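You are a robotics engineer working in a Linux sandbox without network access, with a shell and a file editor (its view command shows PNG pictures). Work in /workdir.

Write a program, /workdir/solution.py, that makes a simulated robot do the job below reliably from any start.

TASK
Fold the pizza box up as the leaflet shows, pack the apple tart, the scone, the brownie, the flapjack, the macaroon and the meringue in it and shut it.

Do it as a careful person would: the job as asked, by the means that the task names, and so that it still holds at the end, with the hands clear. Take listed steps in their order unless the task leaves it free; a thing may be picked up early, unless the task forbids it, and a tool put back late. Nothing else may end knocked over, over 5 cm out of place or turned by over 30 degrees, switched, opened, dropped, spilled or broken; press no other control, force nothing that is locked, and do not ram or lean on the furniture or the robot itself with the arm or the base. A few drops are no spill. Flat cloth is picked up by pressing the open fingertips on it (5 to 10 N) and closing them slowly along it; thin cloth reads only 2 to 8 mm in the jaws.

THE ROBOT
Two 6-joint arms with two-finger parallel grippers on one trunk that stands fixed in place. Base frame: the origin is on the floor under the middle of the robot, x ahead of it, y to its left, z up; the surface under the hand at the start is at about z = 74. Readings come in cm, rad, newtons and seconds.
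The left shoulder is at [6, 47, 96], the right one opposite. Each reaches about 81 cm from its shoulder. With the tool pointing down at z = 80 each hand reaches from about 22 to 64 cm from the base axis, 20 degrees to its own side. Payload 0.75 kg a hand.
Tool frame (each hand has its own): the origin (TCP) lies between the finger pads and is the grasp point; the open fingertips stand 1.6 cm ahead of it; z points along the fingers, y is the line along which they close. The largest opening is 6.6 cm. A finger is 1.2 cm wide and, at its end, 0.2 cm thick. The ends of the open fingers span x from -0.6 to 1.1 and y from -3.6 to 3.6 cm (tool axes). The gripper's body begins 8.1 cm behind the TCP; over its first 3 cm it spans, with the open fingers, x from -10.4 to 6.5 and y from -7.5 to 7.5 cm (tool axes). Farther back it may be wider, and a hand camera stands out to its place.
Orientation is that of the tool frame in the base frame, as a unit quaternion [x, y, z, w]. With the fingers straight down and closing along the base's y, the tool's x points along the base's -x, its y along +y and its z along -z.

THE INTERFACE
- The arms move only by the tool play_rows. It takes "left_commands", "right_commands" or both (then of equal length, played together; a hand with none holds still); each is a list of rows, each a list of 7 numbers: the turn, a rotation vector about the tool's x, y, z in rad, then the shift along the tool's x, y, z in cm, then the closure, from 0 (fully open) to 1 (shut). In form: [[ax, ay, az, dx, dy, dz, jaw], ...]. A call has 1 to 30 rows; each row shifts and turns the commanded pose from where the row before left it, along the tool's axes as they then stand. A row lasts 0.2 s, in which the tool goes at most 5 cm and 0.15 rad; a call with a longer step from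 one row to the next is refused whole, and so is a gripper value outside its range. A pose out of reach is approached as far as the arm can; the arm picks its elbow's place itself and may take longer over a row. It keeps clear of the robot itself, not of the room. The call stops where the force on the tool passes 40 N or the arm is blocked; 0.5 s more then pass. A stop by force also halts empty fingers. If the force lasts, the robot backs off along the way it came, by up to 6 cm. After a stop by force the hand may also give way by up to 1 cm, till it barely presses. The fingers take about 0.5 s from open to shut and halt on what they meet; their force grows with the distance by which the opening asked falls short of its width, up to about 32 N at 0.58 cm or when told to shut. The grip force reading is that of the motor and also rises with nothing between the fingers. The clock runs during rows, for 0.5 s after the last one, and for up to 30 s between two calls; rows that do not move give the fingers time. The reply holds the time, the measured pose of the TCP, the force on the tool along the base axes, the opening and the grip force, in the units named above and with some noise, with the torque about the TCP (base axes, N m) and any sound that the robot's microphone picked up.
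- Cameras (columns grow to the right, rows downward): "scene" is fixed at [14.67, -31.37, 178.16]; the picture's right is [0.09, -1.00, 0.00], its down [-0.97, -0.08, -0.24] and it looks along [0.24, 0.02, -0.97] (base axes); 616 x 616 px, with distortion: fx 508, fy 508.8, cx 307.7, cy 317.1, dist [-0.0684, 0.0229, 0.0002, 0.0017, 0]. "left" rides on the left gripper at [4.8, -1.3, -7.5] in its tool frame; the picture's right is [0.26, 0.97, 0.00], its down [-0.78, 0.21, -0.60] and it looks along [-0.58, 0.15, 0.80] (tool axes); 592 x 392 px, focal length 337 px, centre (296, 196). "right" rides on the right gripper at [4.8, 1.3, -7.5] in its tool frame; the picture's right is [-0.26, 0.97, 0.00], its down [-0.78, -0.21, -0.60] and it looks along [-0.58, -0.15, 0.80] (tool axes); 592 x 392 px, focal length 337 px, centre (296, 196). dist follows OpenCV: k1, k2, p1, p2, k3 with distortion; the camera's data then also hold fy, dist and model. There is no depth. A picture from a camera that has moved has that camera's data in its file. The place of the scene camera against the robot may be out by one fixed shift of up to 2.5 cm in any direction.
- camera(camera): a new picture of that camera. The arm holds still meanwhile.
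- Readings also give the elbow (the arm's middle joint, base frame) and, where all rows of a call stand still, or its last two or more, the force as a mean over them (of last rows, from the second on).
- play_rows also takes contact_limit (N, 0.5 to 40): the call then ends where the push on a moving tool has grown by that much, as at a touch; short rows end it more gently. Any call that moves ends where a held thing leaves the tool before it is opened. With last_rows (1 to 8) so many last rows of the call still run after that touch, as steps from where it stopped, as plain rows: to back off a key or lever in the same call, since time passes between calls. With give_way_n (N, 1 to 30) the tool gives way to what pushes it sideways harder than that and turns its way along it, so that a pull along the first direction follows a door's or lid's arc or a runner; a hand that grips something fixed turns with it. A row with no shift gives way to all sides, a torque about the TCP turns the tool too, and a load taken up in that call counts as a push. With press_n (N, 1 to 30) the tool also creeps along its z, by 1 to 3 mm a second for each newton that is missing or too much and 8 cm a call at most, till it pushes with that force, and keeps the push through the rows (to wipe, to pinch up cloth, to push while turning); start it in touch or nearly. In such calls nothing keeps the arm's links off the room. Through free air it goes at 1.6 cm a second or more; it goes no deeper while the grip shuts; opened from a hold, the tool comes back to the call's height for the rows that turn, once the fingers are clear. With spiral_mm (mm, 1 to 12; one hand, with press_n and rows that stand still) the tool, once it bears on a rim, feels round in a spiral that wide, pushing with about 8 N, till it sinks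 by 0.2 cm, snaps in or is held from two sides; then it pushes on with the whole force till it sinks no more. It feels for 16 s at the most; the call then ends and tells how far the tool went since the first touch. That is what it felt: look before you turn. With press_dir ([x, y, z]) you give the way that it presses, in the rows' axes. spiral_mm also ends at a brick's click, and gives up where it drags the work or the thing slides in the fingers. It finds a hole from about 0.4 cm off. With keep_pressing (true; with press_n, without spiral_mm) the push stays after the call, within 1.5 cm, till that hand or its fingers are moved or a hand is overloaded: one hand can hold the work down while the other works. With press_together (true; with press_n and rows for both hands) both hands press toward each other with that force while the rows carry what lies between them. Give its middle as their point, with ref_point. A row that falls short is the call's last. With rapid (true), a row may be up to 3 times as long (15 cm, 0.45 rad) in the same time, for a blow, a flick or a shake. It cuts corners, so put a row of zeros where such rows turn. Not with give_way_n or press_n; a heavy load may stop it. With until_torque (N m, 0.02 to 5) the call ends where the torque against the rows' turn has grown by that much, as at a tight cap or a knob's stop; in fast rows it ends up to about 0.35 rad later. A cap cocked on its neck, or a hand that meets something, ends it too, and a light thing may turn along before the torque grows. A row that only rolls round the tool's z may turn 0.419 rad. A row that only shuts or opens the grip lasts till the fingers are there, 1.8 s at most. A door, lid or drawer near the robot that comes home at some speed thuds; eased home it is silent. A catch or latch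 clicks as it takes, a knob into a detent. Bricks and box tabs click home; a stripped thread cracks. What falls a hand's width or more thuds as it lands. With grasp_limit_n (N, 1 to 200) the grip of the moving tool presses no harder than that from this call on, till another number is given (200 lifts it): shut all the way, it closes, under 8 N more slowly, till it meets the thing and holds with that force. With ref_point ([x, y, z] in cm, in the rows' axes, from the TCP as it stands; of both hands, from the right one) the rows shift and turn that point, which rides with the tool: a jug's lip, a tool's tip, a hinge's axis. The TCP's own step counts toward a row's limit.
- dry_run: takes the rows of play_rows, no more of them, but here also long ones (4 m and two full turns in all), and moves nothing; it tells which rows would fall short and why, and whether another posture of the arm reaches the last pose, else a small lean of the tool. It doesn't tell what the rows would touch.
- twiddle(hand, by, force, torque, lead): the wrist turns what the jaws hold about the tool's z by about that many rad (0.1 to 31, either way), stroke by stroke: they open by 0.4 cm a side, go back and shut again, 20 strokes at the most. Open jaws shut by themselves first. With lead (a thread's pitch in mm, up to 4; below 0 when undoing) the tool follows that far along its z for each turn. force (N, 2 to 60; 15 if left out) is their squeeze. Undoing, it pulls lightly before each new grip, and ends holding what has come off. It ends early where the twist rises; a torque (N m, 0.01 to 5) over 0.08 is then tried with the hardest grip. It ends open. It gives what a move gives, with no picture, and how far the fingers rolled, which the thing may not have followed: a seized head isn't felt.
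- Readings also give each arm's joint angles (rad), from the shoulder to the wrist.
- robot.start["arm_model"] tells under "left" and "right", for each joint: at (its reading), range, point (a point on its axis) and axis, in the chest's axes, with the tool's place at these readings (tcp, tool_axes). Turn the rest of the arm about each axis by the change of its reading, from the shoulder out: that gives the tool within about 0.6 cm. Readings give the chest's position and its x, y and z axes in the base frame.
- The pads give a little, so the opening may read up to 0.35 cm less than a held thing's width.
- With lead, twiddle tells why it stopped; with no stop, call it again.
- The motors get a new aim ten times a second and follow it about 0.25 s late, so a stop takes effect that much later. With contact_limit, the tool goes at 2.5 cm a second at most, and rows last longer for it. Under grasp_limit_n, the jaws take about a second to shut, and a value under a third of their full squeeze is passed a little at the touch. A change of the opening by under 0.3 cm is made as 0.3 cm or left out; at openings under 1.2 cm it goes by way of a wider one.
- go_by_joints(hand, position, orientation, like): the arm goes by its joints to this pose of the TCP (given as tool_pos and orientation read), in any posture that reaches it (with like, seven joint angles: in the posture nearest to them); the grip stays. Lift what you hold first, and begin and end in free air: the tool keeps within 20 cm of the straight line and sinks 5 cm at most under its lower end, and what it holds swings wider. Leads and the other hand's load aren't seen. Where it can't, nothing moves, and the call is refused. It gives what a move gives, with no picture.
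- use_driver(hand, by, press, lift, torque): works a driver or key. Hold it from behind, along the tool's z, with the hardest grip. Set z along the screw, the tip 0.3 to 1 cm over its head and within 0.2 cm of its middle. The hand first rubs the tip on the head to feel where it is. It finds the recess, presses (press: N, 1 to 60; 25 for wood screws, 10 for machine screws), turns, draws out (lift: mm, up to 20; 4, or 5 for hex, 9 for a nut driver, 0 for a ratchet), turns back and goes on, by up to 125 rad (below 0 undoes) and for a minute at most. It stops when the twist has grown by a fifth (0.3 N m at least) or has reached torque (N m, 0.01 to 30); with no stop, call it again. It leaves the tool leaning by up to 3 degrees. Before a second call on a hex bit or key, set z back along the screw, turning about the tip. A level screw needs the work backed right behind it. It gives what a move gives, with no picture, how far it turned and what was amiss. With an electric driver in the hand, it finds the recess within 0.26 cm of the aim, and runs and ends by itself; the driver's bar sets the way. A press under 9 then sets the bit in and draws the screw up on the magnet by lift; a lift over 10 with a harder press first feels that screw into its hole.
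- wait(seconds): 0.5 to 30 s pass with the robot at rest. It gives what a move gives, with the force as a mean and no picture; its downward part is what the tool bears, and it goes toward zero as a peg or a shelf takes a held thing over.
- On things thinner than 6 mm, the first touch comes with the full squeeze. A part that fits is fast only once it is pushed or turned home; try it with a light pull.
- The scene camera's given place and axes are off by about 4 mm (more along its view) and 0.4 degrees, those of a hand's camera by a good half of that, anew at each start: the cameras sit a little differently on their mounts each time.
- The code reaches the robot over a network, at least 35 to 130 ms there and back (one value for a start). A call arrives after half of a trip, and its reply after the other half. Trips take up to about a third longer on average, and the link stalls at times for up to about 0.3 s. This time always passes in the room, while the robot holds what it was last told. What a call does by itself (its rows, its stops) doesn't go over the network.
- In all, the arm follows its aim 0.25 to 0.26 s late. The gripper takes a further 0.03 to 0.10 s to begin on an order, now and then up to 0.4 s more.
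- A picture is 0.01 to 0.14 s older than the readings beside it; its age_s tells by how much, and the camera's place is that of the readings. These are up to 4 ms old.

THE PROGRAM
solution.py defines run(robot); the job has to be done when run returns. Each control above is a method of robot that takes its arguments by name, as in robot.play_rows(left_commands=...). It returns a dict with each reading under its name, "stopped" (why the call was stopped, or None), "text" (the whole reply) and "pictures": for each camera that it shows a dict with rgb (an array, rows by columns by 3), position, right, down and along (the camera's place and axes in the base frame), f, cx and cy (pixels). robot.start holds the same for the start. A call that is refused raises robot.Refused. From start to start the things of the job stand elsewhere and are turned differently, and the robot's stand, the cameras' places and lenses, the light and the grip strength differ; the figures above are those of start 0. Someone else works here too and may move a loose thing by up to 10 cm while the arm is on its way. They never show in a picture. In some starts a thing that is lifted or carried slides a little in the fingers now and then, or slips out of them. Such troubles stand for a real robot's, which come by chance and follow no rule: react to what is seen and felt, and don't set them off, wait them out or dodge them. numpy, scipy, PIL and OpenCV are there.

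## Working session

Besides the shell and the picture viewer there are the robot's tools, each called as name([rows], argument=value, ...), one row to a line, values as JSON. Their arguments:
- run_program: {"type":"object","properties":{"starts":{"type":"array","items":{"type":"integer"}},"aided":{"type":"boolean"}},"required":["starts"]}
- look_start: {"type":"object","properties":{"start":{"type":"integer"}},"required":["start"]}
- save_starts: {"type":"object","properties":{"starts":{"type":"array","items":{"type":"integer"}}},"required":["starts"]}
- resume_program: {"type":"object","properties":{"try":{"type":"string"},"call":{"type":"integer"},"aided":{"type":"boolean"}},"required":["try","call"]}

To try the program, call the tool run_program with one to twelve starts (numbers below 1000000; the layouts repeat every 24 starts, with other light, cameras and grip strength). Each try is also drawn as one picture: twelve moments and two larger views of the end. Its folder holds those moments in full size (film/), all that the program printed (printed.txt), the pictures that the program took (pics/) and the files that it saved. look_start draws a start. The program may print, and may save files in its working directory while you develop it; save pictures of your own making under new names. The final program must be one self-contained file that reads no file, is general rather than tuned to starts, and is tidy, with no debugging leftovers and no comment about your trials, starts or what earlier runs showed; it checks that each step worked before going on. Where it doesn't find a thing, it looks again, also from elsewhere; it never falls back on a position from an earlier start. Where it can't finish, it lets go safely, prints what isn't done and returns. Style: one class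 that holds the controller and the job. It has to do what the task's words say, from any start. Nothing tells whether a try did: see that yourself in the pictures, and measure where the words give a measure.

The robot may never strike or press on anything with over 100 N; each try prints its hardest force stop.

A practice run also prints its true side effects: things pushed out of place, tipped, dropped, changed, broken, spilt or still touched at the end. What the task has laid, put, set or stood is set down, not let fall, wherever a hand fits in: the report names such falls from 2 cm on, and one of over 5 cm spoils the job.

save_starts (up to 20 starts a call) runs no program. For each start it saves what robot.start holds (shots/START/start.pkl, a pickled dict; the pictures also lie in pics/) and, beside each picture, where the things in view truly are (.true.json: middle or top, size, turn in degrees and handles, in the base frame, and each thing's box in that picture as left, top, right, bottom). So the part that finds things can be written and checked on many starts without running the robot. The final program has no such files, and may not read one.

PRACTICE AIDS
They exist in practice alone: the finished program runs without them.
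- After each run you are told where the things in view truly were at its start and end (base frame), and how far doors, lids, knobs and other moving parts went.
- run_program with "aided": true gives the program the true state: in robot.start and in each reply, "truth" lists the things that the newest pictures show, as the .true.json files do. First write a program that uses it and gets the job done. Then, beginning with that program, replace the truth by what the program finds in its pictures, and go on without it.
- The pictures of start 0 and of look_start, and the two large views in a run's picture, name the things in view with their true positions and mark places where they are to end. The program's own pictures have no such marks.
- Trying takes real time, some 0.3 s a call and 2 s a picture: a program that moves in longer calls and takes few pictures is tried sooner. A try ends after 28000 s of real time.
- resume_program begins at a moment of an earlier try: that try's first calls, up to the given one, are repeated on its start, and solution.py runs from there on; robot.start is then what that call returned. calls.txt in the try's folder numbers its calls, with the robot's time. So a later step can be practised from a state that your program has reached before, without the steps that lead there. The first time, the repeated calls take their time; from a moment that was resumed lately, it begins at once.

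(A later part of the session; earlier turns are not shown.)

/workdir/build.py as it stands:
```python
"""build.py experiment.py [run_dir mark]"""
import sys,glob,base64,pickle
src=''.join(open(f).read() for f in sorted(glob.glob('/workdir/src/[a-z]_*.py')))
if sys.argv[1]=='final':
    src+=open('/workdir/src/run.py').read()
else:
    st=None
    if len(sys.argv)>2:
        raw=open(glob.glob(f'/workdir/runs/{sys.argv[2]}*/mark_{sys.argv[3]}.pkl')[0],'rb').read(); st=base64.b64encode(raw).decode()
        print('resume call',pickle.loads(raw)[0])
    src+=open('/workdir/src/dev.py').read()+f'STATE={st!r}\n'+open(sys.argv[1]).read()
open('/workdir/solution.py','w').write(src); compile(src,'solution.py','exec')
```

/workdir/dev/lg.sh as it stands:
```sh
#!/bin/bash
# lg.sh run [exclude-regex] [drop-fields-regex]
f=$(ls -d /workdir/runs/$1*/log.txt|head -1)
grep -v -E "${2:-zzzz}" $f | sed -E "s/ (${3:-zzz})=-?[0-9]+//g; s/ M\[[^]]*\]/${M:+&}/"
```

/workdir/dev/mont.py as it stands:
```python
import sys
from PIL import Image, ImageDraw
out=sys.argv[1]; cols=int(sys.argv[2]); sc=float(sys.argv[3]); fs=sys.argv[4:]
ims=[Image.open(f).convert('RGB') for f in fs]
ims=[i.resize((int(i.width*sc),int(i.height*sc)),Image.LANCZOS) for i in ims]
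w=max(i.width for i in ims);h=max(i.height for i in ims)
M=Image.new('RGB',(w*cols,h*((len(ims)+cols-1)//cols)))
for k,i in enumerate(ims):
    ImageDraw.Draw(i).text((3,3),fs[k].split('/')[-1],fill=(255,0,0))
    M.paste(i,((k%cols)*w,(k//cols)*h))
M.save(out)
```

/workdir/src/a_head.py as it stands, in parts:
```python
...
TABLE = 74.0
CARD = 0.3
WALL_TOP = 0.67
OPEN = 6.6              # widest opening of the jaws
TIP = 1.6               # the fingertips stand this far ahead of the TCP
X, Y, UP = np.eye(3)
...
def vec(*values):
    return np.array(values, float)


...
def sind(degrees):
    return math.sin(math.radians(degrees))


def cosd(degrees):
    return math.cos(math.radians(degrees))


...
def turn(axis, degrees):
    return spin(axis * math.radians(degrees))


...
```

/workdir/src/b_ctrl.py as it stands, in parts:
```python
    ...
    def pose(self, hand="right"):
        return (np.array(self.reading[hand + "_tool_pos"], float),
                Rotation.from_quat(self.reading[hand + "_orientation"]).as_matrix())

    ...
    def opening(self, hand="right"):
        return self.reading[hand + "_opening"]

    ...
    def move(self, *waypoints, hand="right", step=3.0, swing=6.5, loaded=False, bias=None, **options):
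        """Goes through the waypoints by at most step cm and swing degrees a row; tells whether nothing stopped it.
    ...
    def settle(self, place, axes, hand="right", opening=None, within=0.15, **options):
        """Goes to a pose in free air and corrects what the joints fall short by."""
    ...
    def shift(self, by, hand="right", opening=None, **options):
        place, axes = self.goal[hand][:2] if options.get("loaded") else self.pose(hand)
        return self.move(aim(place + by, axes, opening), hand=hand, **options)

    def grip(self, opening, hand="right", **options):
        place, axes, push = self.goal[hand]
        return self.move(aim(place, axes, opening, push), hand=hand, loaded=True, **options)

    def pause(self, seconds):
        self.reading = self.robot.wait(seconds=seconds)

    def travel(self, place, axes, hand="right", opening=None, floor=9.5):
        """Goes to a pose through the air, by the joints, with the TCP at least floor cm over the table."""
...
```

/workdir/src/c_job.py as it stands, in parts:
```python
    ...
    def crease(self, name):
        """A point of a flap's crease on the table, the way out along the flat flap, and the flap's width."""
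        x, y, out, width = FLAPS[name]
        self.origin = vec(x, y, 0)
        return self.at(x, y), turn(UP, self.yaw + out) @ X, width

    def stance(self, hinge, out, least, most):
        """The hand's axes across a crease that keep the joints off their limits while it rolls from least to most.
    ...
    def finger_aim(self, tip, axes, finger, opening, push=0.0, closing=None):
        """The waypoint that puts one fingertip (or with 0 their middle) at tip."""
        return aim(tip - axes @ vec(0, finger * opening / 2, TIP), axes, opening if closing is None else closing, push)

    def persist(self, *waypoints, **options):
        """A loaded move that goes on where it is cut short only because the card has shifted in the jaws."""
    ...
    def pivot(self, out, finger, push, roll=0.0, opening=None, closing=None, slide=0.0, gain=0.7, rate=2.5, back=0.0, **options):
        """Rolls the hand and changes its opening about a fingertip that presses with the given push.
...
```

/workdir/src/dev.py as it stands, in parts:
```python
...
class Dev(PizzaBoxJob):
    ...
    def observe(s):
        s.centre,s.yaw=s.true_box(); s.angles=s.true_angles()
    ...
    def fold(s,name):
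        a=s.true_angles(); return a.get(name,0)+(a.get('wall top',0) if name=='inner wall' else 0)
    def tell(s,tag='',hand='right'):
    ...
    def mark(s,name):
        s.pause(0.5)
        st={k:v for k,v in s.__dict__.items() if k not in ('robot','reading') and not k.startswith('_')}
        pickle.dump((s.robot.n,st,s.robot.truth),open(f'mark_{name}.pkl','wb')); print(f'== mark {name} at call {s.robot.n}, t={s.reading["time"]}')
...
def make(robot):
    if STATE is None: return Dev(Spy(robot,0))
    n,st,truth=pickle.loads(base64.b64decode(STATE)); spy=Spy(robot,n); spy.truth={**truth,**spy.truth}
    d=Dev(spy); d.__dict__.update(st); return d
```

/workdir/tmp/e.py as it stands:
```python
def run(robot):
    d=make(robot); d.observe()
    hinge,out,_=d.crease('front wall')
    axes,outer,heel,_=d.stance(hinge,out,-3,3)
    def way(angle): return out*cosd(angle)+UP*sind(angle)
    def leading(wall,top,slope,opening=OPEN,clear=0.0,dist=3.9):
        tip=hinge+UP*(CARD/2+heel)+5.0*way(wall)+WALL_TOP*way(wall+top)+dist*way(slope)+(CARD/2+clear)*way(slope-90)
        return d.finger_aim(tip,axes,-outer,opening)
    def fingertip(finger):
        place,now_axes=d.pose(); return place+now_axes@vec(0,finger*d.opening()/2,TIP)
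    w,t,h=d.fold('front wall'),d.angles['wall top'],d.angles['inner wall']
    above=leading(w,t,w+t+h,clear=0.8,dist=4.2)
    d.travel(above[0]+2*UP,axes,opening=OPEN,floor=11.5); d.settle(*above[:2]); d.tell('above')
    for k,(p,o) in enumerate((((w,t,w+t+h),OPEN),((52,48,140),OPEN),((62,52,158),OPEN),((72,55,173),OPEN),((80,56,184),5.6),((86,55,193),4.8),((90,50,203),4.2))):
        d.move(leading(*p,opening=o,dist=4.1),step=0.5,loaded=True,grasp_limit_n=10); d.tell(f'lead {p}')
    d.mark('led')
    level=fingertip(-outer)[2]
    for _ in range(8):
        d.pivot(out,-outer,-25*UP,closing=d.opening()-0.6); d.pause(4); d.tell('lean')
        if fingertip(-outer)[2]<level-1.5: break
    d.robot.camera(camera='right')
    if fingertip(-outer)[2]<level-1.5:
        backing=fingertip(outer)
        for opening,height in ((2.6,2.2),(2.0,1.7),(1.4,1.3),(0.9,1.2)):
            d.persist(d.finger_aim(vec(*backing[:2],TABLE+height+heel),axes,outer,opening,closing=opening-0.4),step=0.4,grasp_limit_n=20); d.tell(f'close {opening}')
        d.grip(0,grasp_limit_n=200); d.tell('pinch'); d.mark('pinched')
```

resume_program(try="runs/055_start9", call=356, aided=true)

```text
start 9: the program ran to its end; ended at 669 s after 29 calls; force stops 0; side effects: bake box front is still touched; bake box inner is still touched; picture: runs/056_start9/film.png
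truly, at the start (base frame, cm): pizza box middle [51.5, -33.4, 74.1], turned 176.0 degrees; apple tart middle [40.4, 6.2, 74.9], turned -104.0 degrees; pizza box inside top [51.5, -33.5, 74.3], turned 176.0 degrees; scone middle [38.5, -1.5, 75.2], turned -29.0 degrees; brownie middle [49.2, 6.7, 75.0], turned -88.0 degrees; flapjack middle [49.5, 0.7, 74.9], turned -17.0 degrees; macaroon middle [58.0, 3.3, 75.2], turned -73.0 degrees; meringue middle [53.5, -8.6, 75.2], turned -98.0 degrees; folded green t-shirt middle [45.6, 86.1, 77.0], turned -89.0 degrees; folded blue t-shirt middle [46.1, 86.6, 75.0], turned -91.0 degrees; pizza box right front ear middle [40.2, -19.8, 74.1], turned to -0.0 degrees (shut 90.0, open 0.0); pizza box right side middle [39.4, -32.6, 74.1], turned to 0.0 degrees (shut 90.0, open 0.0); pizza box wall top middle [52.6, -17.9, 74.1], turned to -0.0 degrees (shut 90.0, open 0.0); pizza box inner wall middle [52.7, -15.1, 74.1], turned to 0.0 degrees (shut 90.0, open 0.0); pizza box front wall middle [52.4, -20.7, 74.1], turned to -0.0 degrees (shut 90.0, open 0.0); pizza box right back ear middle [38.6, -45.2, 74.1], turned to 0.0 degrees (shut 90.0, open 0.0)
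truly, at the end (base frame, cm): pizza box middle [42.6, -48.3, 74.1], turned -177.0 degrees; apple tart middle [40.4, 6.2, 74.9], turned -104.0 degrees; pizza box inside top [42.6, -48.4, 74.3], turned -177.0 degrees; scone middle [38.5, -1.5, 75.2], turned -29.0 degrees; brownie middle [49.2, 6.7, 75.0], turned -88.0 degrees; flapjack middle [49.5, 0.7, 74.9], turned -17.0 degrees; macaroon middle [58.0, 3.3, 75.2], turned -73.0 degrees; meringue middle [53.5, -8.6, 75.2], turned -98.0 degrees; pizza box inner wall middle [42.2, -40.9, 79.0], turned to 60.9 degrees (shut 90.0, open 0.0); pizza box wall top middle [42.1, -38.3, 79.4], turned to 45.4 degrees (shut 90.0, open 0.0); pizza box front wall middle [42.1, -38.1, 76.7], turned to 89.6 degrees (shut 90.0, open 0.0); pizza box right side middle [33.0, -48.7, 76.7], turned to 92.5 degrees (shut 90.0, open 0.0); pizza box left side middle [52.1, -47.8, 76.7], turned to 92.5 degrees (shut 90.0, open 0.0); pizza box back wall middle [43.2, -60.9, 74.1], turned to 0.0 degrees (shut 90.0, open 0.0); pizza box right back ear middle [33.6, -61.3, 76.6], turned to -0.9 degrees (shut 90.0, open 0.0); pizza box left back ear middle [52.7, -60.4, 76.6], turned to -1.0 degrees (shut 90.0, open 0.0)
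truly, parts that move: pizza box right front ear turns from 90 (shut) to 0 (open) degrees: -0 at the start, -0 to 131.3 on the way, 126.3 at the end; pizza box right side turns from 90 (shut) to 0 (open) degrees: 0 at the start, 0 to 92.7 on the way, 92.5 at the end; pizza box wall top turns from 90 (shut) to 0 (open) degrees: -0 at the start, -0 to 91.3 on the way, 45.4 at the end; pizza box inner wall turns from 90 (shut) to 0 (open) degrees: 0 at the start, 0 to 60.9 on the way, 60.9 at the end; pizza box front wall turns from 90 (shut) to 0 (open) degrees: -0 at the start, -0.1 to 94.5 on the way, 89.6 at the end; pizza box right back ear turns from 90 (shut) to 0 (open) degrees: 0 at the start, -0.9 to 0 on the way, -0.9 at the end; pizza box left front ear turns from 90 (shut) to 0 (open) degrees: 74.1 at the start, 74.1 to 130.4 on the way, 126.3 at the end; pizza box left side turns from 90 (shut) to 0 (open) degrees: 80.3 at the start, 76.1 to 92.6 on the way, 92.5 at the end
== mark led at call 368, t=616.7
```

```bash
cd /workdir; dev/lg.sh 056 zzz "zzz"
```

```text
360 above: op 6.61/0 F[1 0 -3] [0.2 -2.2 8.3][0.3 -8.8 8.3] box 42.5,-48.0,182.4 Rfe=74 Rs=76 Wt=42 Iw=32 Fw=46 Ls=76 Lfe=74
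361 lead (46.1, 42.5, 120.5): op 6.61/0 F[0 0 1] [0.1 -1.7 8. ][0.1 -8.3 8.1] box 42.5,-48.0,182.4 Rfe=74 Rs=76 Wt=42 Iw=33 Fw=46 Ls=76 Lfe=74
362 lead (52, 48, 140): op 6.58/0 F[1 2 2] [0.2 -0.4 7.4][0.2 -7. 7.4] box 42.5,-48.1,182.6 Rfe=74 Rs=76 Wt=52 Iw=41 Fw=46 Ls=76 Lfe=74
363 lead (62, 52, 158): op 6.58/0 F[-1 1 3] [0.2 0.7 6.9][0.1 -5.9 6.9] box 42.5,-48.4,182.6 Rfe=79 Rs=76 Wt=57 Iw=45 Fw=51 Ls=76 Lfe=79
364 lead (72, 55, 173): op 6.61/0 F[-1 -1 10] [0.1 2.3 6.3][0. -4.3 6.4] box 42.5,-48.4,182.6 Rfe=100 Rs=77 Wt=57 Iw=46 Fw=65 Ls=77 Lfe=99
365 lead (80, 56, 184): op 5.80/2 F[-3 -2 11] [0.1 3.6 5.6][-0.1 -2.2 5.5] box 42.5,-48.4,182.6 Rfe=118 Rs=83 Wt=55 Iw=49 Fw=76 Ls=83 Lfe=117
366 lead (86, 55, 193): op 4.90/5 F[0 0 9] [0.1 4.1 5. ][-0. -0.8 5. ] box 42.6,-48.3,182.6 Rfe=128 Rs=90 Wt=56 Iw=51 Fw=82 Ls=90 Lfe=127
367 lead (90, 50, 203): op 4.68/7 F[-8 -1 26] [-0. 4.1 4.8][-0.1 -0.6 4.8] box 42.6,-48.3,182.6 Rfe=131 Rs=93 Wt=52 Iw=55 Fw=85 Ls=93 Lfe=130
370 lean: op 4.65/9 F[0 0 23] [-0. 4.1 4.8][-0.1 -0.5 4.8] box 42.6,-48.3,182.7 Rfe=131 Rs=93 Wt=50 Iw=57 Fw=86 Ls=93 Lfe=130
372 lean: op 4.62/7 F[-1 0 27] [0. 4.2 4.7][-0. -0.4 4.8] box 42.6,-48.3,182.7 Rfe=130 Rs=93 Wt=49 Iw=58 Fw=86 Ls=93 Lfe=130
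374 lean: op 4.62/8 F[-2 -1 21] [-0. 4.2 4.7][-0.1 -0.4 4.7] box 42.6,-48.3,182.7 Rfe=129 Rs=93 Wt=48 Iw=58 Fw=87 Ls=92 Lfe=129
376 lean: op 4.62/8 F[3 1 22] [0. 4.2 4.7][-0. -0.4 4.7] box 42.6,-48.3,182.7 Rfe=128 Rs=93 Wt=48 Iw=58 Fw=87 Ls=92 Lfe=128
378 lean: op 4.62/8 F[2 0 24] [0. 4.3 4.6][-0. -0.3 4.6] box 42.6,-48.3,182.7 Rfe=128 Rs=93 Wt=48 Iw=58 Fw=88 Ls=92 Lfe=128
380 lean: op 4.62/8 F[-2 0 24] [0.1 4.3 4.6][-0. -0.3 4.6] box 42.6,-48.3,182.7 Rfe=127 Rs=92 Wt=48 Iw=58 Fw=88 Ls=92 Lfe=127
382 lean: op 4.59/9 F[1 0 24] [0. 4.4 4.6][-0. -0.2 4.6] box 42.6,-48.3,182.7 Rfe=127 Rs=92 Wt=45 Iw=61 Fw=89 Ls=92 Lfe=127
384 lean: op 4.59/9 F[2 -1 22] [0. 4.4 4.6][-0. -0.2 4.6] box 42.6,-48.3,182.7 Rfe=126 Rs=92 Wt=45 Iw=61 Fw=90 Ls=92 Lfe=126
```

```bash
cd /workdir; python3 - <<'E'
s=open('tmp/e.py').read()
s=s.replace("    w,t,h=d.fold(","""    d.move(leading(76,55,180,OPEN),leading(60,52,155),leading(50,50,135,clear=0.5),step=0.6,grasp_limit_n=200); d.shift(2*UP); d.tell('released'); d.mark('released'); d.observe()
    hinge,out,_=d.crease('front wall')
    w,t,h=d.fold(""",1)
s=s.replace("((52,48,140),OPEN),((62,52,158),OPEN),((72,55,173),OPEN),((80,56,184),5.6),((86,55,193),4.8),((90,50,203),4.2)","((60,52,153),OPEN),((68,54,164),OPEN),((76,55,174),OPEN),((83,56,182),5.8),((89,56,188),5.0),((91,55,196),4.6),((91,52,206),4.2)")
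open('tmp/e.py','w').write(s)
E
python3 build.py tmp/e.py 056 led
```

```text
resume call 368
```

resume_program(try="runs/056_start9", call=368, aided=true)

```text
start 9: the program ran to its end; ended at 688 s after 32 calls; force stops 0; side effects: bake box front is still touched; bake box roll is still touched; bake box inner is still touched; picture: runs/057_start9/film.png
truly, at the start (base frame, cm): pizza box middle [51.5, -33.4, 74.1], turned 176.0 degrees; apple tart middle [40.4, 6.2, 74.9], turned -104.0 degrees; pizza box inside top [51.5, -33.5, 74.3], turned 176.0 degrees; scone middle [38.5, -1.5, 75.2], turned -29.0 degrees; brownie middle [49.2, 6.7, 75.0], turned -88.0 degrees; flapjack middle [49.5, 0.7, 74.9], turned -17.0 degrees; macaroon middle [58.0, 3.3, 75.2], turned -73.0 degrees; meringue middle [53.5, -8.6, 75.2], turned -98.0 degrees; folded green t-shirt middle [45.6, 86.1, 77.0], turned -89.0 degrees; folded blue t-shirt middle [46.1, 86.6, 75.0], turned -91.0 degrees; pizza box right front ear middle [40.2, -19.8, 74.1], turned to -0.0 degrees (shut 90.0, open 0.0); pizza box right side middle [39.4, -32.6, 74.1], turned to 0.0 degrees (shut 90.0, open 0.0); pizza box wall top middle [52.6, -17.9, 74.1], turned to -0.0 degrees (shut 90.0, open 0.0); pizza box inner wall middle [52.7, -15.1, 74.1], turned to 0.0 degrees (shut 90.0, open 0.0); pizza box front wall middle [52.4, -20.7, 74.1], turned to -0.0 degrees (shut 90.0, open 0.0); pizza box right back ear middle [38.6, -45.2, 74.1], turned to 0.0 degrees (shut 90.0, open 0.0)
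truly, at the end (base frame, cm): pizza box middle [42.8, -49.3, 74.2], turned -177.0 degrees; apple tart middle [40.4, 6.2, 74.9], turned -104.0 degrees; pizza box inside top [42.8, -49.5, 74.3], turned -177.0 degrees; scone middle [38.5, -1.5, 75.2], turned -29.0 degrees; brownie middle [49.2, 6.7, 75.0], turned -88.0 degrees; flapjack middle [49.5, 0.7, 74.9], turned -17.0 degrees; macaroon middle [58.0, 3.3, 75.2], turned -73.0 degrees; meringue middle [53.5, -8.6, 75.2], turned -98.0 degrees; pizza box inner wall middle [42.3, -40.4, 79.0], turned to 62.6 degrees (shut 90.0, open 0.0); pizza box wall top middle [42.2, -37.8, 79.2], turned to 57.2 degrees (shut 90.0, open 0.0); pizza box front wall middle [42.2, -38.4, 76.5], turned to 70.8 degrees (shut 90.0, open 0.0); pizza box left side middle [52.4, -48.9, 76.7], turned to 91.1 degrees (shut 90.0, open 0.0); pizza box right side middle [33.2, -49.8, 76.7], turned to 91.2 degrees (shut 90.0, open 0.0); pizza box back wall middle [43.4, -62.0, 74.2], turned to -0.2 degrees (shut 90.0, open 0.0); pizza box left back ear middle [53.0, -61.5, 76.7], turned to -1.0 degrees (shut 90.0, open 0.0); pizza box right back ear middle [33.8, -62.4, 76.7], turned to -0.9 degrees (shut 90.0, open 0.0)
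truly, parts that move: pizza box right front ear turns from 90 (shut) to 0 (open) degrees: -0 at the start, -0 to 131.3 on the way, 88.9 at the end; pizza box right side turns from 90 (shut) to 0 (open) degrees: 0 at the start, 0 to 92.7 on the way, 91.2 at the end; pizza box wall top turns from 90 (shut) to 0 (open) degrees: -0 at the start, -0 to 59.2 on the way, 57.2 at the end; pizza box inner wall turns from 90 (shut) to 0 (open) degrees: 0 at the start, 0 to 62.6 on the way, 62.6 at the end; pizza box front wall turns from 90 (shut) to 0 (open) degrees: -0 at the start, -0 to 85.1 on the way, 70.8 at the end; pizza box right back ear turns from 90 (shut) to 0 (open) degrees: 0 at the start, -1 to 0 on the way, -0.9 at the end; pizza box left side turns from 90 (shut) to 0 (open) degrees: 76.5 at the start, 76.1 to 92.6 on the way, 91.1 at the end; pizza box back wall turns from 90 (shut) to 0 (open) degrees: -0 at the start, -0.2 to -0 on the way, -0.2 at the end
== mark released at call 371, t=621.8
== mark led at call 383, t=635.6
```

```bash
cd /workdir; dev/lg.sh 057 zzz "zzz"
```

```text
370 released: op 6.58/0 F[0 -1 -3] [0.3 -0.9 9. ][0.3 -7.5 9. ] box 42.6,-48.4,182.9 Rfe=77 Rs=82 Wt=47 Iw=38 Fw=41 Ls=82
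374 above: op 6.58/0 F[-2 -1 0] [0.1 -2.1 8. ][-0. -8.6 8. ] box 42.6,-48.4,182.9 Rfe=77 Rs=82 Wt=47 Iw=38 Fw=41 Ls=82
375 lead (41.1, 46.9, 126.5): op 6.58/0 F[0 1 2] [-0. -1.6 7.5][-0.1 -8.1 7.5] box 42.6,-48.4,182.9 Rfe=77 Rs=82 Wt=48 Iw=39 Fw=41 Ls=82
376 lead (60, 52, 153): op 6.58/0 F[3 2 -1] [-0. 0.5 7.2][-0.1 -6.1 7.2] box 42.7,-49.0,182.9 Rfe=79 Rs=80 Wt=54 Iw=43 Fw=51 Ls=80
377 lead (68, 54, 164): op 6.58/0 F[2 0 1] [0. 1.2 6.8][0.1 -5.3 6.8] box 42.7,-49.3,182.6 Rfe=80 Rs=80 Wt=58 Iw=45 Fw=53 Ls=80
378 lead (76, 55, 174): op 6.58/0 F[1 0 7] [0. 2.2 6.4][0. -4.4 6.4] box 42.7,-49.3,182.6 Rfe=91 Rs=80 Wt=58 Iw=46 Fw=61 Ls=80
379 lead (83, 56, 182): op 6.02/0 F[1 -1 7] [0. 3.1 5.9][-0. -2.9 5.9] box 42.7,-49.3,182.6 Rfe=103 Rs=82 Wt=56 Iw=48 Fw=70 Ls=82
380 lead (89, 56, 188): op 5.18/0 F[1 0 6] [-0. 3.7 5.5][-0.1 -1.5 5.5] box 42.7,-49.3,182.7 Rfe=110 Rs=84 Wt=56 Iw=50 Fw=75 Ls=84
381 lead (91, 55, 196): op 4.68/3 F[-5 1 19] [-0.1 3.4 5.3][-0.1 -1.3 5.3] box 42.7,-49.3,182.6 Rfe=109 Rs=87 Wt=58 Iw=51 Fw=75 Ls=86
382 lead (91, 52, 206): op 4.40/5 F[-9 0 28] [-0.1 3.1 5.2][-0.1 -1.3 5.2] box 42.7,-49.3,182.6 Rfe=108 Rs=88 Wt=58 Iw=52 Fw=75 Ls=88
385 lean: op 4.09/9 F[0 3 27] [-0.2 2.4 4.8][-0.1 -1.7 4.8] box 42.8,-49.3,182.6 Rfe=89 Rs=91 Wt=59 Iw=60 Fw=71 Ls=91
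387 lean: op 4.09/9 F[-1 1 26] [-0.2 2.4 4.8][-0.2 -1.7 4.8] box 42.8,-49.3,182.7 Rfe=89 Rs=91 Wt=58 Iw=61 Fw=71 Ls=91
389 lean: op 4.06/9 F[1 0 23] [-0.2 2.3 4.8][-0.2 -1.7 4.8] box 42.8,-49.3,182.7 Rfe=89 Rs=91 Wt=58 Iw=61 Fw=71 Ls=91
391 lean: op 4.06/8 F[1 0 23] [-0.2 2.3 4.8][-0.1 -1.7 4.8] box 42.8,-49.3,182.7 Rfe=89 Rs=91 Wt=58 Iw=61 Fw=71 Ls=91
393 lean: op 4.06/8 F[-1 -1 23] [-0.2 2.3 4.8][-0.2 -1.7 4.8] box 42.8,-49.3,182.7 Rfe=89 Rs=91 Wt=58 Iw=62 Fw=71 Ls=91
395 lean: op 4.03/10 F[0 0 28] [-0.2 2.3 4.8][-0.2 -1.7 4.8] box 42.8,-49.3,182.7 Rfe=89 Rs=91 Wt=57 Iw=62 Fw=71 Ls=91
397 lean: op 4.03/9 F[-2 0 24] [-0.2 2.3 4.8][-0.1 -1.7 4.8] box 42.8,-49.3,182.7 Rfe=89 Rs=91 Wt=57 Iw=63 Fw=71 Ls=91
399 lean: op 4.03/9 F[1 0 25] [-0.2 2.3 4.8][-0.1 -1.7 4.8] box 42.8,-49.3,182.7 Rfe=89 Rs=91 Wt=57 Iw=63 Fw=71 Ls=91
```

```bash
cd /workdir; cat > tmp/e.py <<'E'
def run(robot):
    d=make(robot); d.observe()
    hinge,out,_=d.crease('front wall')
    axes,outer,heel,_=d.stance(hinge,out,-20,3)
    up=axes; axes=turn(np.cross(out,UP),-20)@axes
    def way(angle): return out*cosd(angle)+UP*sind(angle)
    def leading(wall,top,slope,opening=OPEN,clear=0.0,dist=3.9):
        tip=hinge+UP*(CARD/2+heel)+5.0*way(wall)+WALL_TOP*way(wall+top)+dist*way(slope)+(CARD/2+clear)*way(slope-90)
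        return d.finger_aim(tip,axes,-outer,opening)
    def inner(y,z,opening,ax=None): return d.finger_aim(hinge-out*y+UP*(z+heel),axes if ax is None else ax,-outer,opening)
    def fingertip(finger):
        place,now_axes=d.pose(); return place+now_axes@vec(0,finger*d.opening()/2,TIP)
    w,t,h=d.fold('front wall'),d.angles['wall top'],d.angles['inner wall']
    above=leading(w,t,w+t+h,clear=0.8,dist=4.0)
    d.travel(above[0]+2*UP,axes,opening=OPEN,floor=11.5); d.settle(*above[:2]); d.tell('above')
    for k,(p,o) in enumerate((((w,t,w+t+h),OPEN),((50,54,148),OPEN),((62,56,166),6.0),((72,56,178),5.4),((82,56,186),4.8),((90,55,191),4.4))):
        d.move(leading(*p,opening=o,dist=3.8),step=0.5,loaded=True,grasp_limit_n=10); d.tell(f'lead {p}')
    d.move(inner(4.8,5.0,4.4),step=0.4,loaded=True); d.tell('over')
    d.mark('led')
    for z in (5.3,5.6,5.9,5.4,4.9,5.3,5.7,5.2,4.7,4.3):
        d.move(inner(4.8,z,4.4),step=0.2,loaded=True); d.tell(f'z {z}')
    d.mark('down')
    d.robot.camera(camera='right')
E
python3 build.py tmp/e.py 057 released
```

```text
resume call 371
```

resume_program(try="runs/057_start9", call=371, aided=true)

```text
start 9: the program ran to its end; ended at 648 s after 23 calls; force stops 0; side effects: bake box inner is still touched; picture: runs/058_start9/film.png
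truly, at the start (base frame, cm): pizza box middle [51.5, -33.4, 74.1], turned 176.0 degrees; apple tart middle [40.4, 6.2, 74.9], turned -104.0 degrees; pizza box inside top [51.5, -33.5, 74.3], turned 176.0 degrees; scone middle [38.5, -1.5, 75.2], turned -29.0 degrees; brownie middle [49.2, 6.7, 75.0], turned -88.0 degrees; flapjack middle [49.5, 0.7, 74.9], turned -17.0 degrees; macaroon middle [58.0, 3.3, 75.2], turned -73.0 degrees; meringue middle [53.5, -8.6, 75.2], turned -98.0 degrees; folded green t-shirt middle [45.6, 86.1, 77.0], turned -89.0 degrees; folded blue t-shirt middle [46.1, 86.6, 75.0], turned -91.0 degrees; pizza box right front ear middle [40.2, -19.8, 74.1], turned to -0.0 degrees (shut 90.0, open 0.0); pizza box right side middle [39.4, -32.6, 74.1], turned to 0.0 degrees (shut 90.0, open 0.0); pizza box wall top middle [52.6, -17.9, 74.1], turned to -0.0 degrees (shut 90.0, open 0.0); pizza box inner wall middle [52.7, -15.1, 74.1], turned to 0.0 degrees (shut 90.0, open 0.0); pizza box front wall middle [52.4, -20.7, 74.1], turned to -0.0 degrees (shut 90.0, open 0.0); pizza box right back ear middle [38.6, -45.2, 74.1], turned to 0.0 degrees (shut 90.0, open 0.0)
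truly, at the end (base frame, cm): pizza box middle [42.8, -51.5, 74.1], turned -176.0 degrees; apple tart middle [40.4, 6.2, 74.9], turned -104.0 degrees; pizza box inside top [42.8, -51.7, 74.3], turned -176.0 degrees; scone middle [38.5, -1.5, 75.2], turned -29.0 degrees; brownie middle [49.2, 6.7, 75.0], turned -88.0 degrees; flapjack middle [49.5, 0.7, 74.9], turned -17.0 degrees; macaroon middle [58.0, 3.3, 75.2], turned -73.0 degrees; meringue middle [53.5, -8.6, 75.2], turned -98.0 degrees; pizza box wall top middle [42.0, -39.5, 79.0], turned to 58.6 degrees (shut 90.0, open 0.0); pizza box inner wall middle [42.1, -42.2, 79.1], turned to 60.4 degrees (shut 90.0, open 0.0); pizza box front wall middle [42.0, -40.3, 76.4], turned to 65.9 degrees (shut 90.0, open 0.0); pizza box left side middle [52.4, -50.9, 76.7], turned to 90.0 degrees (shut 90.0, open 0.0); pizza box right side middle [33.1, -52.1, 76.7], turned to 90.0 degrees (shut 90.0, open 0.0); pizza box back wall middle [43.6, -64.1, 74.1], turned to -0.0 degrees (shut 90.0, open 0.0); pizza box left back ear middle [53.3, -63.4, 76.6], turned to -1.0 degrees (shut 90.0, open 0.0); pizza box right back ear middle [33.9, -64.7, 76.6], turned to -1.0 degrees (shut 90.0, open 0.0)
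truly, parts that move: pizza box right front ear turns from 90 (shut) to 0 (open) degrees: -0 at the start, -0 to -0 on the way, -0 at the end; pizza box right side turns from 90 (shut) to 0 (open) degrees: 0 at the start, 0 to 92.7 on the way, 90 at the end; pizza box wall top turns from 90 (shut) to 0 (open) degrees: -0 at the start, -0 to 61.7 on the way, 58.6 at the end; pizza box inner wall turns from 90 (shut) to 0 (open) degrees: 0 at the start, 0 to 60.4 on the way, 60.4 at the end; pizza box front wall turns from 90 (shut) to 0 (open) degrees: -0 at the start, -0 to 85.1 on the way, 65.9 at the end; pizza box right back ear turns from 90 (shut) to 0 (open) degrees: 0 at the start, -1 to 0 on the way, -1 at the end; pizza box left side turns from 90 (shut) to 0 (open) degrees: 92.6 at the start, 79.7 to 92.6 on the way, 90 at the end; pizza box back wall turns from 90 (shut) to 0 (open) degrees: 0 at the start, 0 to 0 on the way, -0 at the end
== mark led at call 382, t=635.0
== mark down at call 393, t=647.4
```

```bash
cd /workdir; dev/lg.sh 058 zzz "zzz"
```

```text
374 above: op 6.58/0 F[0 0 0] [-0.1 -2.3 7.8][-0. -8.4 5.6] box 42.6,-48.4,182.9 Rs=82 Wt=47 Iw=38 Fw=41 Ls=82
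375 lead (41.1, 46.9, 126.5): op 6.58/0 F[1 0 2] [0. -1.8 7.2][0.1 -7.9 5. ] box 42.6,-48.4,182.9 Rs=82 Wt=47 Iw=38 Fw=41 Ls=82
376 lead (50, 54, 148): op 6.58/0 F[3 3 -1] [0. -0.3 6.7][0.1 -6.5 4.5] box 42.6,-48.4,182.9 Rs=80 Wt=54 Iw=42 Fw=47 Ls=81
377 lead (62, 56, 166): op 6.16/0 F[4 4 -1] [0. 0.9 6.3][0.1 -4.9 4.2] box 42.7,-48.7,182.6 Rs=80 Wt=58 Iw=45 Fw=54 Ls=80
378 lead (72, 56, 178): op 5.57/0 F[4 3 1] [0. 1.9 6. ][0.1 -3.3 4.1] box 42.7,-48.7,182.6 Rs=80 Wt=58 Iw=46 Fw=63 Ls=80
379 lead (82, 56, 186): op 4.98/0 F[2 2 1] [-0. 2.9 5.6][0. -1.8 3.9] box 42.7,-48.8,182.8 Rs=82 Wt=57 Iw=47 Fw=72 Ls=82
380 lead (90, 55, 191): op 4.42/2 F[2 4 3] [-0. 2.9 5.4][0. -1.3 3.9] box 42.8,-49.2,182.8 Rs=83 Wt=57 Iw=47 Fw=76 Ls=83
381 over: op 4.42/2 F[3 4 2] [-0. 3. 5.3][0.1 -1.1 3.8] box 42.8,-49.6,182.9 Rs=84 Wt=57 Iw=47 Fw=78 Ls=84
383 z 5.3: op 4.37/0 F[2 2 -1] [0.1 2.7 5.4][0.1 -1.4 3.9] box 42.8,-50.1,183.2 Rs=84 Wt=58 Iw=48 Fw=74 Ls=84
384 z 5.6: op 4.37/0 F[2 1 -2] [0.1 2.1 5.6][0.1 -2. 4.1] box 42.8,-50.7,183.3 Rs=84 Wt=58 Iw=48 Fw=68 Ls=84
385 z 5.9: op 4.37/0 F[2 1 -2] [0.1 1.6 5.9][0.1 -2.6 4.4] box 42.8,-51.4,183.5 Rs=83 Wt=58 Iw=47 Fw=63 Ls=83
386 z 5.4: op 4.42/3 F[-4 -1 12] [0. 1.8 5.7][-0. -2.4 4.2] box 42.8,-51.4,183.5 Rs=83 Wt=55 Iw=52 Fw=65 Ls=83
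387 z 4.9: op 4.42/2 F[-1 -1 8] [0. 2. 5.][-0. -2.2 3.5] box 42.8,-51.4,183.5 Rs=88 Wt=60 Iw=56 Fw=66 Ls=88
388 z 5.3: op 4.37/0 F[1 0 -2] [0. 1.9 5.2][-0. -2.2 3.7] box 42.8,-51.4,183.5 Rs=88 Wt=60 Iw=55 Fw=64 Ls=88
389 z 5.7: op 4.37/1 F[2 1 -2] [-0. 1.7 5.6][-0. -2.4 4.1] box 42.7,-51.5,183.8 Rs=85 Wt=60 Iw=50 Fw=63 Ls=85
390 z 5.2: op 4.37/0 F[-2 0 6] [-0.1 1.7 5.6][-0.2 -2.4 4. ] box 42.7,-51.5,183.9 Rs=85 Wt=60 Iw=50 Fw=63 Ls=85
391 z 4.7: op 4.42/2 F[-2 -2 8] [-0. 1.9 4.9][-0.1 -2.2 3.4] box 42.8,-51.5,183.6 Rs=89 Wt=62 Iw=56 Fw=65 Ls=89
392 z 4.3: op 4.45/3 F[-6 -1 17] [-0. 2. 4.8][-0.1 -2.2 3.2] box 42.8,-51.5,183.6 Rs=90 Wt=59 Iw=60 Fw=66 Ls=90
```

```bash
cd /workdir; cat > tmp/e.py <<'E'
def run(robot):
    d=make(robot); d.observe()
    hinge,out,_=d.crease('front wall')
    axes,outer,heel,_=d.stance(hinge,out,-20,3)
    for k in range(12):
        d.pivot(out,-outer,-16*UP-7*out,slide=-0.3,opening=d.opening()-0.001,grasp_limit_n=25); d.tell('push')
    d.mark('pushed')
    d.robot.camera(camera='right')
E
python3 build.py tmp/e.py 058 down
```

```text
resume call 393
```

resume_program(try="runs/058_start9", call=393, aided=true)

```text
start 9: the program ran to its end; ended at 664 s after 14 calls; force stops 0; side effects: bake box front is still touched; bake box inner is still touched; picture: runs/059_start9/film.png
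truly, at the start (base frame, cm): pizza box middle [51.5, -33.4, 74.1], turned 176.0 degrees; apple tart middle [40.4, 6.2, 74.9], turned -104.0 degrees; pizza box inside top [51.5, -33.5, 74.3], turned 176.0 degrees; scone middle [38.5, -1.5, 75.2], turned -29.0 degrees; brownie middle [49.2, 6.7, 75.0], turned -88.0 degrees; flapjack middle [49.5, 0.7, 74.9], turned -17.0 degrees; macaroon middle [58.0, 3.3, 75.2], turned -73.0 degrees; meringue middle [53.5, -8.6, 75.2], turned -98.0 degrees; folded green t-shirt middle [45.6, 86.1, 77.0], turned -89.0 degrees; folded blue t-shirt middle [46.1, 86.6, 75.0], turned -91.0 degrees; pizza box right front ear middle [40.2, -19.8, 74.1], turned to -0.0 degrees (shut 90.0, open 0.0); pizza box right side middle [39.4, -32.6, 74.1], turned to 0.0 degrees (shut 90.0, open 0.0); pizza box wall top middle [52.6, -17.9, 74.1], turned to -0.0 degrees (shut 90.0, open 0.0); pizza box inner wall middle [52.7, -15.1, 74.1], turned to 0.0 degrees (shut 90.0, open 0.0); pizza box front wall middle [52.4, -20.7, 74.1], turned to -0.0 degrees (shut 90.0, open 0.0); pizza box right back ear middle [38.6, -45.2, 74.1], turned to 0.0 degrees (shut 90.0, open 0.0)
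truly, at the end (base frame, cm): pizza box middle [42.4, -56.1, 74.1], turned -177.0 degrees; apple tart middle [40.4, 6.2, 74.9], turned -104.0 degrees; pizza box inside top [42.4, -56.3, 74.3], turned -177.0 degrees; scone middle [38.5, -1.5, 75.2], turned -29.0 degrees; brownie middle [49.2, 6.7, 75.0], turned -88.0 degrees; flapjack middle [49.5, 0.7, 74.9], turned -17.0 degrees; macaroon middle [58.0, 3.3, 75.2], turned -73.0 degrees; meringue middle [53.5, -8.6, 75.2], turned -98.0 degrees; pizza box inner wall middle [42.0, -48.1, 78.3], turned to 71.7 degrees (shut 90.0, open 0.0); pizza box wall top middle [41.9, -45.8, 79.4], turned to 53.8 degrees (shut 90.0, open 0.0); pizza box front wall middle [41.9, -45.7, 76.7], turned to 84.8 degrees (shut 90.0, open 0.0); pizza box left side middle [52.2, -55.6, 76.7], turned to 86.3 degrees (shut 90.0, open 0.0); pizza box right side middle [32.8, -56.6, 76.7], turned to 92.0 degrees (shut 90.0, open 0.0); pizza box back wall middle [43.0, -68.8, 74.1], turned to 0.0 degrees (shut 90.0, open 0.0); pizza box left back ear middle [52.8, -68.2, 76.6], turned to -1.0 degrees (shut 90.0, open 0.0); pizza box right back ear middle [33.4, -69.2, 76.6], turned to -1.0 degrees (shut 90.0, open 0.0)
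truly, parts that move: pizza box right front ear turns from 90 (shut) to 0 (open) degrees: -0 at the start, -0 to -0 on the way, -0 at the end; pizza box right side turns from 90 (shut) to 0 (open) degrees: 0 at the start, 0 to 92.7 on the way, 92 at the end; pizza box wall top turns from 90 (shut) to 0 (open) degrees: -0 at the start, -0 to 61.7 on the way, 53.8 at the end; pizza box inner wall turns from 90 (shut) to 0 (open) degrees: 0 at the start, 0 to 71.7 on the way, 71.7 at the end; pizza box front wall turns from 90 (shut) to 0 (open) degrees: -0 at the start, -0 to 85.1 on the way, 84.8 at the end; pizza box right back ear turns from 90 (shut) to 0 (open) degrees: 0 at the start, -1 to 0 on the way, -1 at the end; pizza box left side turns from 90 (shut) to 0 (open) degrees: 92.6 at the start, 79.7 to 92.6 on the way, 86.3 at the end; pizza box back wall turns from 90 (shut) to 0 (open) degrees: 0 at the start, 0 to 0 on the way, 0 at the end
== mark pushed at call 406, t=663.7
```

```bash
cd /workdir; dev/lg.sh 059 zzz "zzz"; ls runs/059*/pics
```

```text
394 push: op 4.40/2 F[-1 6 18] [-0. 2.1 4.8][-0.1 -2. 3.2] box 42.8,-51.5,183.6 Rs=90 Wt=56 Iw=63 Fw=67 Ls=90
395 push: op 4.37/0 F[1 2 6] [0.1 3. 4.4][0. -1.1 2.9] box 42.7,-51.6,183.8 Rs=92 Wt=60 Iw=59 Fw=75 Ls=92
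396 push: op 4.42/1 F[3 4 9] [0.1 3.2 4.2][0. -0.9 2.6] box 42.6,-51.8,184.1 Rs=92 Wt=61 Iw=59 Fw=76 Ls=89
397 push: op 4.45/2 F[2 5 9] [0.1 3.3 4.1][0. -0.8 2.5] box 42.6,-52.1,184.1 Rs=92 Wt=59 Iw=61 Fw=77 Ls=89
398 push: op 4.45/3 F[1 5 12] [0.2 3.4 4. ][0.1 -0.7 2.4] box 42.6,-52.8,183.8 Rs=92 Wt=57 Iw=64 Fw=78 Ls=89
399 push: op 4.45/3 F[2 7 13] [0.1 3.5 3.9][0.1 -0.6 2.3] box 42.6,-52.8,183.8 Rs=92 Wt=55 Iw=66 Fw=80 Ls=88
400 push: op 4.48/3 F[1 5 10] [0.2 3.6 3.8][0. -0.6 2.2] box 42.5,-53.8,183.5 Rs=92 Wt=55 Iw=66 Fw=80 Ls=88
401 push: op 4.45/3 F[2 5 11] [0.1 3.6 3.7][0. -0.6 2.1] box 42.5,-53.8,183.5 Rs=92 Wt=55 Iw=66 Fw=81 Ls=88
402 push: op 4.48/4 F[1 7 13] [0.1 3.7 3.6][0. -0.5 2. ] box 42.5,-53.8,183.5 Rs=92 Wt=55 Iw=68 Fw=82 Ls=87
403 push: op 4.48/4 F[3 5 12] [0.1 3.7 3.5][0. -0.4 1.9] box 42.4,-54.6,183.3 Rs=92 Wt=54 Iw=69 Fw=83 Ls=87
404 push: op 4.48/4 F[0 4 12] [0.2 3.7 3.4][0.1 -0.5 1.8] box 42.5,-55.3,183.2 Rs=92 Wt=54 Iw=70 Fw=84 Ls=87
405 push: op 4.48/4 F[1 7 14] [0.2 3.8 3.3][0.1 -0.4 1.6] box 42.5,-55.3,183.2 Rs=92 Wt=54 Iw=71 Fw=84 Ls=86
469_right.json
469_right.png
```

```bash
cd /workdir; ls runs | tail -3; ls runs/059*/; cat > tmp/e.py <<'E'
def run(robot):
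    d=make(robot); d.observe()
    hinge,out,_=d.crease('front wall')
    axes,outer,heel,_=d.stance(hinge,out,-20,3)
    def fingertip(finger):
        place,now_axes=d.pose(); return place+now_axes@vec(0,finger*d.opening()/2,TIP)
    for k in range(4):
        d.pivot(out,-outer,-20*UP-3*out,roll=4,closing=d.opening()-0.6,grasp_limit_n=10); d.pause(2); d.tell('lean')
    d.mark('leant')
    backing=fingertip(outer)
    for opening,height in ((3.2,2.0),(2.6,1.9),(2.0,1.7),(1.4,1.3),(0.9,1.2)):
        d.persist(d.finger_aim(vec(*backing[:2],TABLE+height+heel),axes,outer,opening,closing=opening-0.4),step=0.4,grasp_limit_n=20); d.tell(f'close {opening}')
    d.grip(0,grasp_limit_n=200); d.tell('pinch'); d.mark('pinched'); d.tell('pinched')
    d.robot.camera(camera='right')
    d.grip(2.5); d.tell('open'); d.grip(4.5); d.tell('open')
    d.robot.camera(camera='right')
E
python3 build.py tmp/e.py 059 pushed
```

```text
057_start9
058_start9
059_start9
calls.txt
film
film.png
log.txt
mark_pushed.pkl
pics
printed.txt
solution.py
resume call 406
```

resume_program(try="runs/059_start9", call=406, aided=true)

```text
start 9: the program ran to its end; ended at 699 s after 20 calls; force stops 0; side effects: bake box front is still touched; picture: runs/060_start9/film.png
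truly, at the start (base frame, cm): pizza box middle [51.5, -33.4, 74.1], turned 176.0 degrees; apple tart middle [40.4, 6.2, 74.9], turned -104.0 degrees; pizza box inside top [51.5, -33.5, 74.3], turned 176.0 degrees; scone middle [38.5, -1.5, 75.2], turned -29.0 degrees; brownie middle [49.2, 6.7, 75.0], turned -88.0 degrees; flapjack middle [49.5, 0.7, 74.9], turned -17.0 degrees; macaroon middle [58.0, 3.3, 75.2], turned -73.0 degrees; meringue middle [53.5, -8.6, 75.2], turned -98.0 degrees; folded green t-shirt middle [45.6, 86.1, 77.0], turned -89.0 degrees; folded blue t-shirt middle [46.1, 86.6, 75.0], turned -91.0 degrees; pizza box right front ear middle [40.2, -19.8, 74.1], turned to -0.0 degrees (shut 90.0, open 0.0); pizza box right side middle [39.4, -32.6, 74.1], turned to 0.0 degrees (shut 90.0, open 0.0); pizza box wall top middle [52.6, -17.9, 74.1], turned to -0.0 degrees (shut 90.0, open 0.0); pizza box inner wall middle [52.7, -15.1, 74.1], turned to 0.0 degrees (shut 90.0, open 0.0); pizza box front wall middle [52.4, -20.7, 74.1], turned to -0.0 degrees (shut 90.0, open 0.0); pizza box right back ear middle [38.6, -45.2, 74.1], turned to 0.0 degrees (shut 90.0, open 0.0)
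truly, at the end (base frame, cm): pizza box middle [41.9, -57.7, 74.2], turned -176.0 degrees; apple tart middle [40.4, 6.2, 74.9], turned -104.0 degrees; pizza box inside top [41.9, -57.9, 74.3], turned -176.0 degrees; scone middle [38.5, -1.5, 75.2], turned -29.0 degrees; brownie middle [49.2, 6.7, 75.0], turned -88.0 degrees; flapjack middle [49.5, 0.7, 74.9], turned -17.0 degrees; macaroon middle [58.0, 3.3, 75.2], turned -73.0 degrees; meringue middle [53.5, -8.6, 75.2], turned -98.0 degrees; pizza box front wall middle [41.0, -46.1, 76.2], turned to 55.8 degrees (shut 90.0, open 0.0); pizza box wall top middle [40.8, -44.8, 78.6], turned to 40.1 degrees (shut 90.0, open 0.0); pizza box inner wall middle [41.0, -47.1, 80.0], turned to 60.3 degrees (shut 90.0, open 0.0); pizza box right front ear middle [34.0, -48.1, 77.0], turned to 82.3 degrees (shut 90.0, open 0.0); pizza box right side middle [31.9, -58.5, 76.6], turned to 82.1 degrees (shut 90.0, open 0.0); pizza box left side middle [51.8, -56.9, 76.6], turned to 82.4 degrees (shut 90.0, open 0.0); pizza box back wall middle [42.8, -70.3, 74.2], turned to -0.0 degrees (shut 90.0, open 0.0); pizza box right back ear middle [32.8, -71.1, 76.6], turned to -0.9 degrees (shut 90.0, open 0.0)
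truly, parts that move: pizza box right front ear turns from 90 (shut) to 0 (open) degrees: -0 at the start, -0 to 99.4 on the way, 82.3 at the end; pizza box right side turns from 90 (shut) to 0 (open) degrees: 0 at the start, 0 to 92.1 on the way, 82.1 at the end; pizza box wall top turns from 90 (shut) to 0 (open) degrees: -0 at the start, -0 to 77.4 on the way, 40.1 at the end; pizza box inner wall turns from 90 (shut) to 0 (open) degrees: 0 at the start, 0 to 108.1 on the way, 60.3 at the end; pizza box front wall turns from 90 (shut) to 0 (open) degrees: -0 at the start, -0 to 89.9 on the way, 55.8 at the end; pizza box right back ear turns from 90 (shut) to 0 (open) degrees: 0 at the start, -0.9 to 0 on the way, -0.9 at the end; pizza box left side turns from 90 (shut) to 0 (open) degrees: 90 at the start, 82.4 to 91.5 on the way, 82.4 at the end; pizza box back wall turns from 90 (shut) to 0 (open) degrees: -0 at the start, -0.6 to 1.5 on the way, -0 at the end
== mark leant at call 415, t=682.3
== mark pinched at call 422, t=691.2
```

```bash
cd /workdir; dev/lg.sh 060 zzz "zzz"; ls runs/060*/pics
```

```text
408 lean: op 4.00/5 F[5 3 7] [0.2 3.5 2.8][0. -0.3 1.6] box 42.3,-56.1,182.8 Rfe=97 Rs=92 Wt=47 Iw=86 Fw=87 Ls=85
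  [409] STOP row 5: the held thing left the tool; the commanded pose is now the mea
410 lean: op 3.36/2 F[0 0 1] [0.3 3. 2. ][0.1 -0.3 1.2] box 42.0,-56.6,183.0 Rfe=89 Rs=87 Wt=65 Iw=80 Fw=88 Ls=87
  [411] STOP row 5: the held thing left the tool; the commanded pose is now the mea
412 lean: op 2.74/2 F[1 0 1] [0.3 2.5 1.5][0.2 -0.2 1. ] box 41.8,-56.9,183.6 Rfe=89 Rs=88 Wt=70 Iw=85 Fw=88 Ls=88
  [413] STOP row 4: the held thing left the tool; the commanded pose is now the mea
414 lean: op 2.07/2 F[1 0 1] [0.3 1.8 1.1][0.2 -0.2 0.9] box 41.6,-57.2,184.1 Rfe=90 Rs=88 Wt=75 Iw=90 Fw=89 Ls=88
416 close 3.2: op 2.63/2 F[3 0 -2] [0.2 2.6 2.5][0.2 -0.1 2.5] box 41.9,-57.4,183.9 z74.8 t3 Rfe=89 Rs=88 Wt=74 Iw=82 Fw=88 Ls=88
417 close 2.6: op 2.10/2 F[2 0 -1] [0.2 2. 2.5][0.2 -0.1 2.5] box 41.9,-57.3,184.0 z74.8 t3 Rfe=90 Rs=88 Wt=77 Iw=87 Fw=88 Ls=88
418 close 2.0: op 1.68/6 F[1 -1 1] [0.2 1.6 2.1][0.2 -0.1 2.1] box 41.9,-57.3,184.2 z74.5 t2 Rfe=90 Rs=88 Wt=77 Iw=92 Fw=89 Ls=88
419 close 1.4: op 1.46/17 F[1 -1 2] [0.3 1.4 1.8][0.2 -0. 1.8] box 41.9,-57.2,183.9 z74.4 t1 Rfe=90 Rs=88 Wt=74 Iw=98 Fw=89 Ls=88
420 close 0.9: op 1.23/16 F[0 0 1] [0.3 1.2 1.6][0.2 -0. 1.6] box 41.9,-57.1,184.2 z74.3 t1 Rfe=90 Rs=88 Wt=71 Iw=104 Fw=89 Ls=88
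421 pinch: op 0.81/32 F[0 0 0] [0.2 0.8 1.6][0.2 -0. 1.6] box 41.9,-57.0,184.6 z74.4 t0 Rfe=90 Rs=88 Wt=72 Iw=108 Fw=90 Ls=88
422 pinched: op 0.81/32 F[0 0 1] [0.3 0.8 1.6][0.2 -0. 1.6] box 41.9,-57.0,184.5 z74.4 t0 Rfe=90 Rs=88 Wt=72 Iw=108 Fw=90 Ls=88
424 open: op 2.55/1 F[1 0 2] [0.3 2.4 1.6][0.2 -0.2 1.6] box 41.8,-56.4,184.5 Rfe=89 Rs=88 Wt=68 Iw=89 Fw=88 Ls=88
425 open: op 4.51/0 F[0 0 1] [0.3 2.2 1.5][0.1 -2.3 1.6] box 41.8,-57.4,184.5 Rfe=84 Rs=84 Wt=39 Iw=65 Fw=60 Ls=84
487_right.json
487_right.png
490_right.json
490_right.png
```

```bash
cd /workdir; python3 dev/mont.py tmp/m.png 2 1.3 runs/060*/pics/487_right.png runs/060*/pics/490_right.png runs/060*/film/0[6-9]*.png; ls runs/060*/film
```

```text
00_646s.png
01_646s.png
02_646s.png
03_681s.png
04_681s.png
05_681s.png
06_681s.png
07_681s.png
08_681s.png
09_699s.png
10_699s.png
11_699s.png
```

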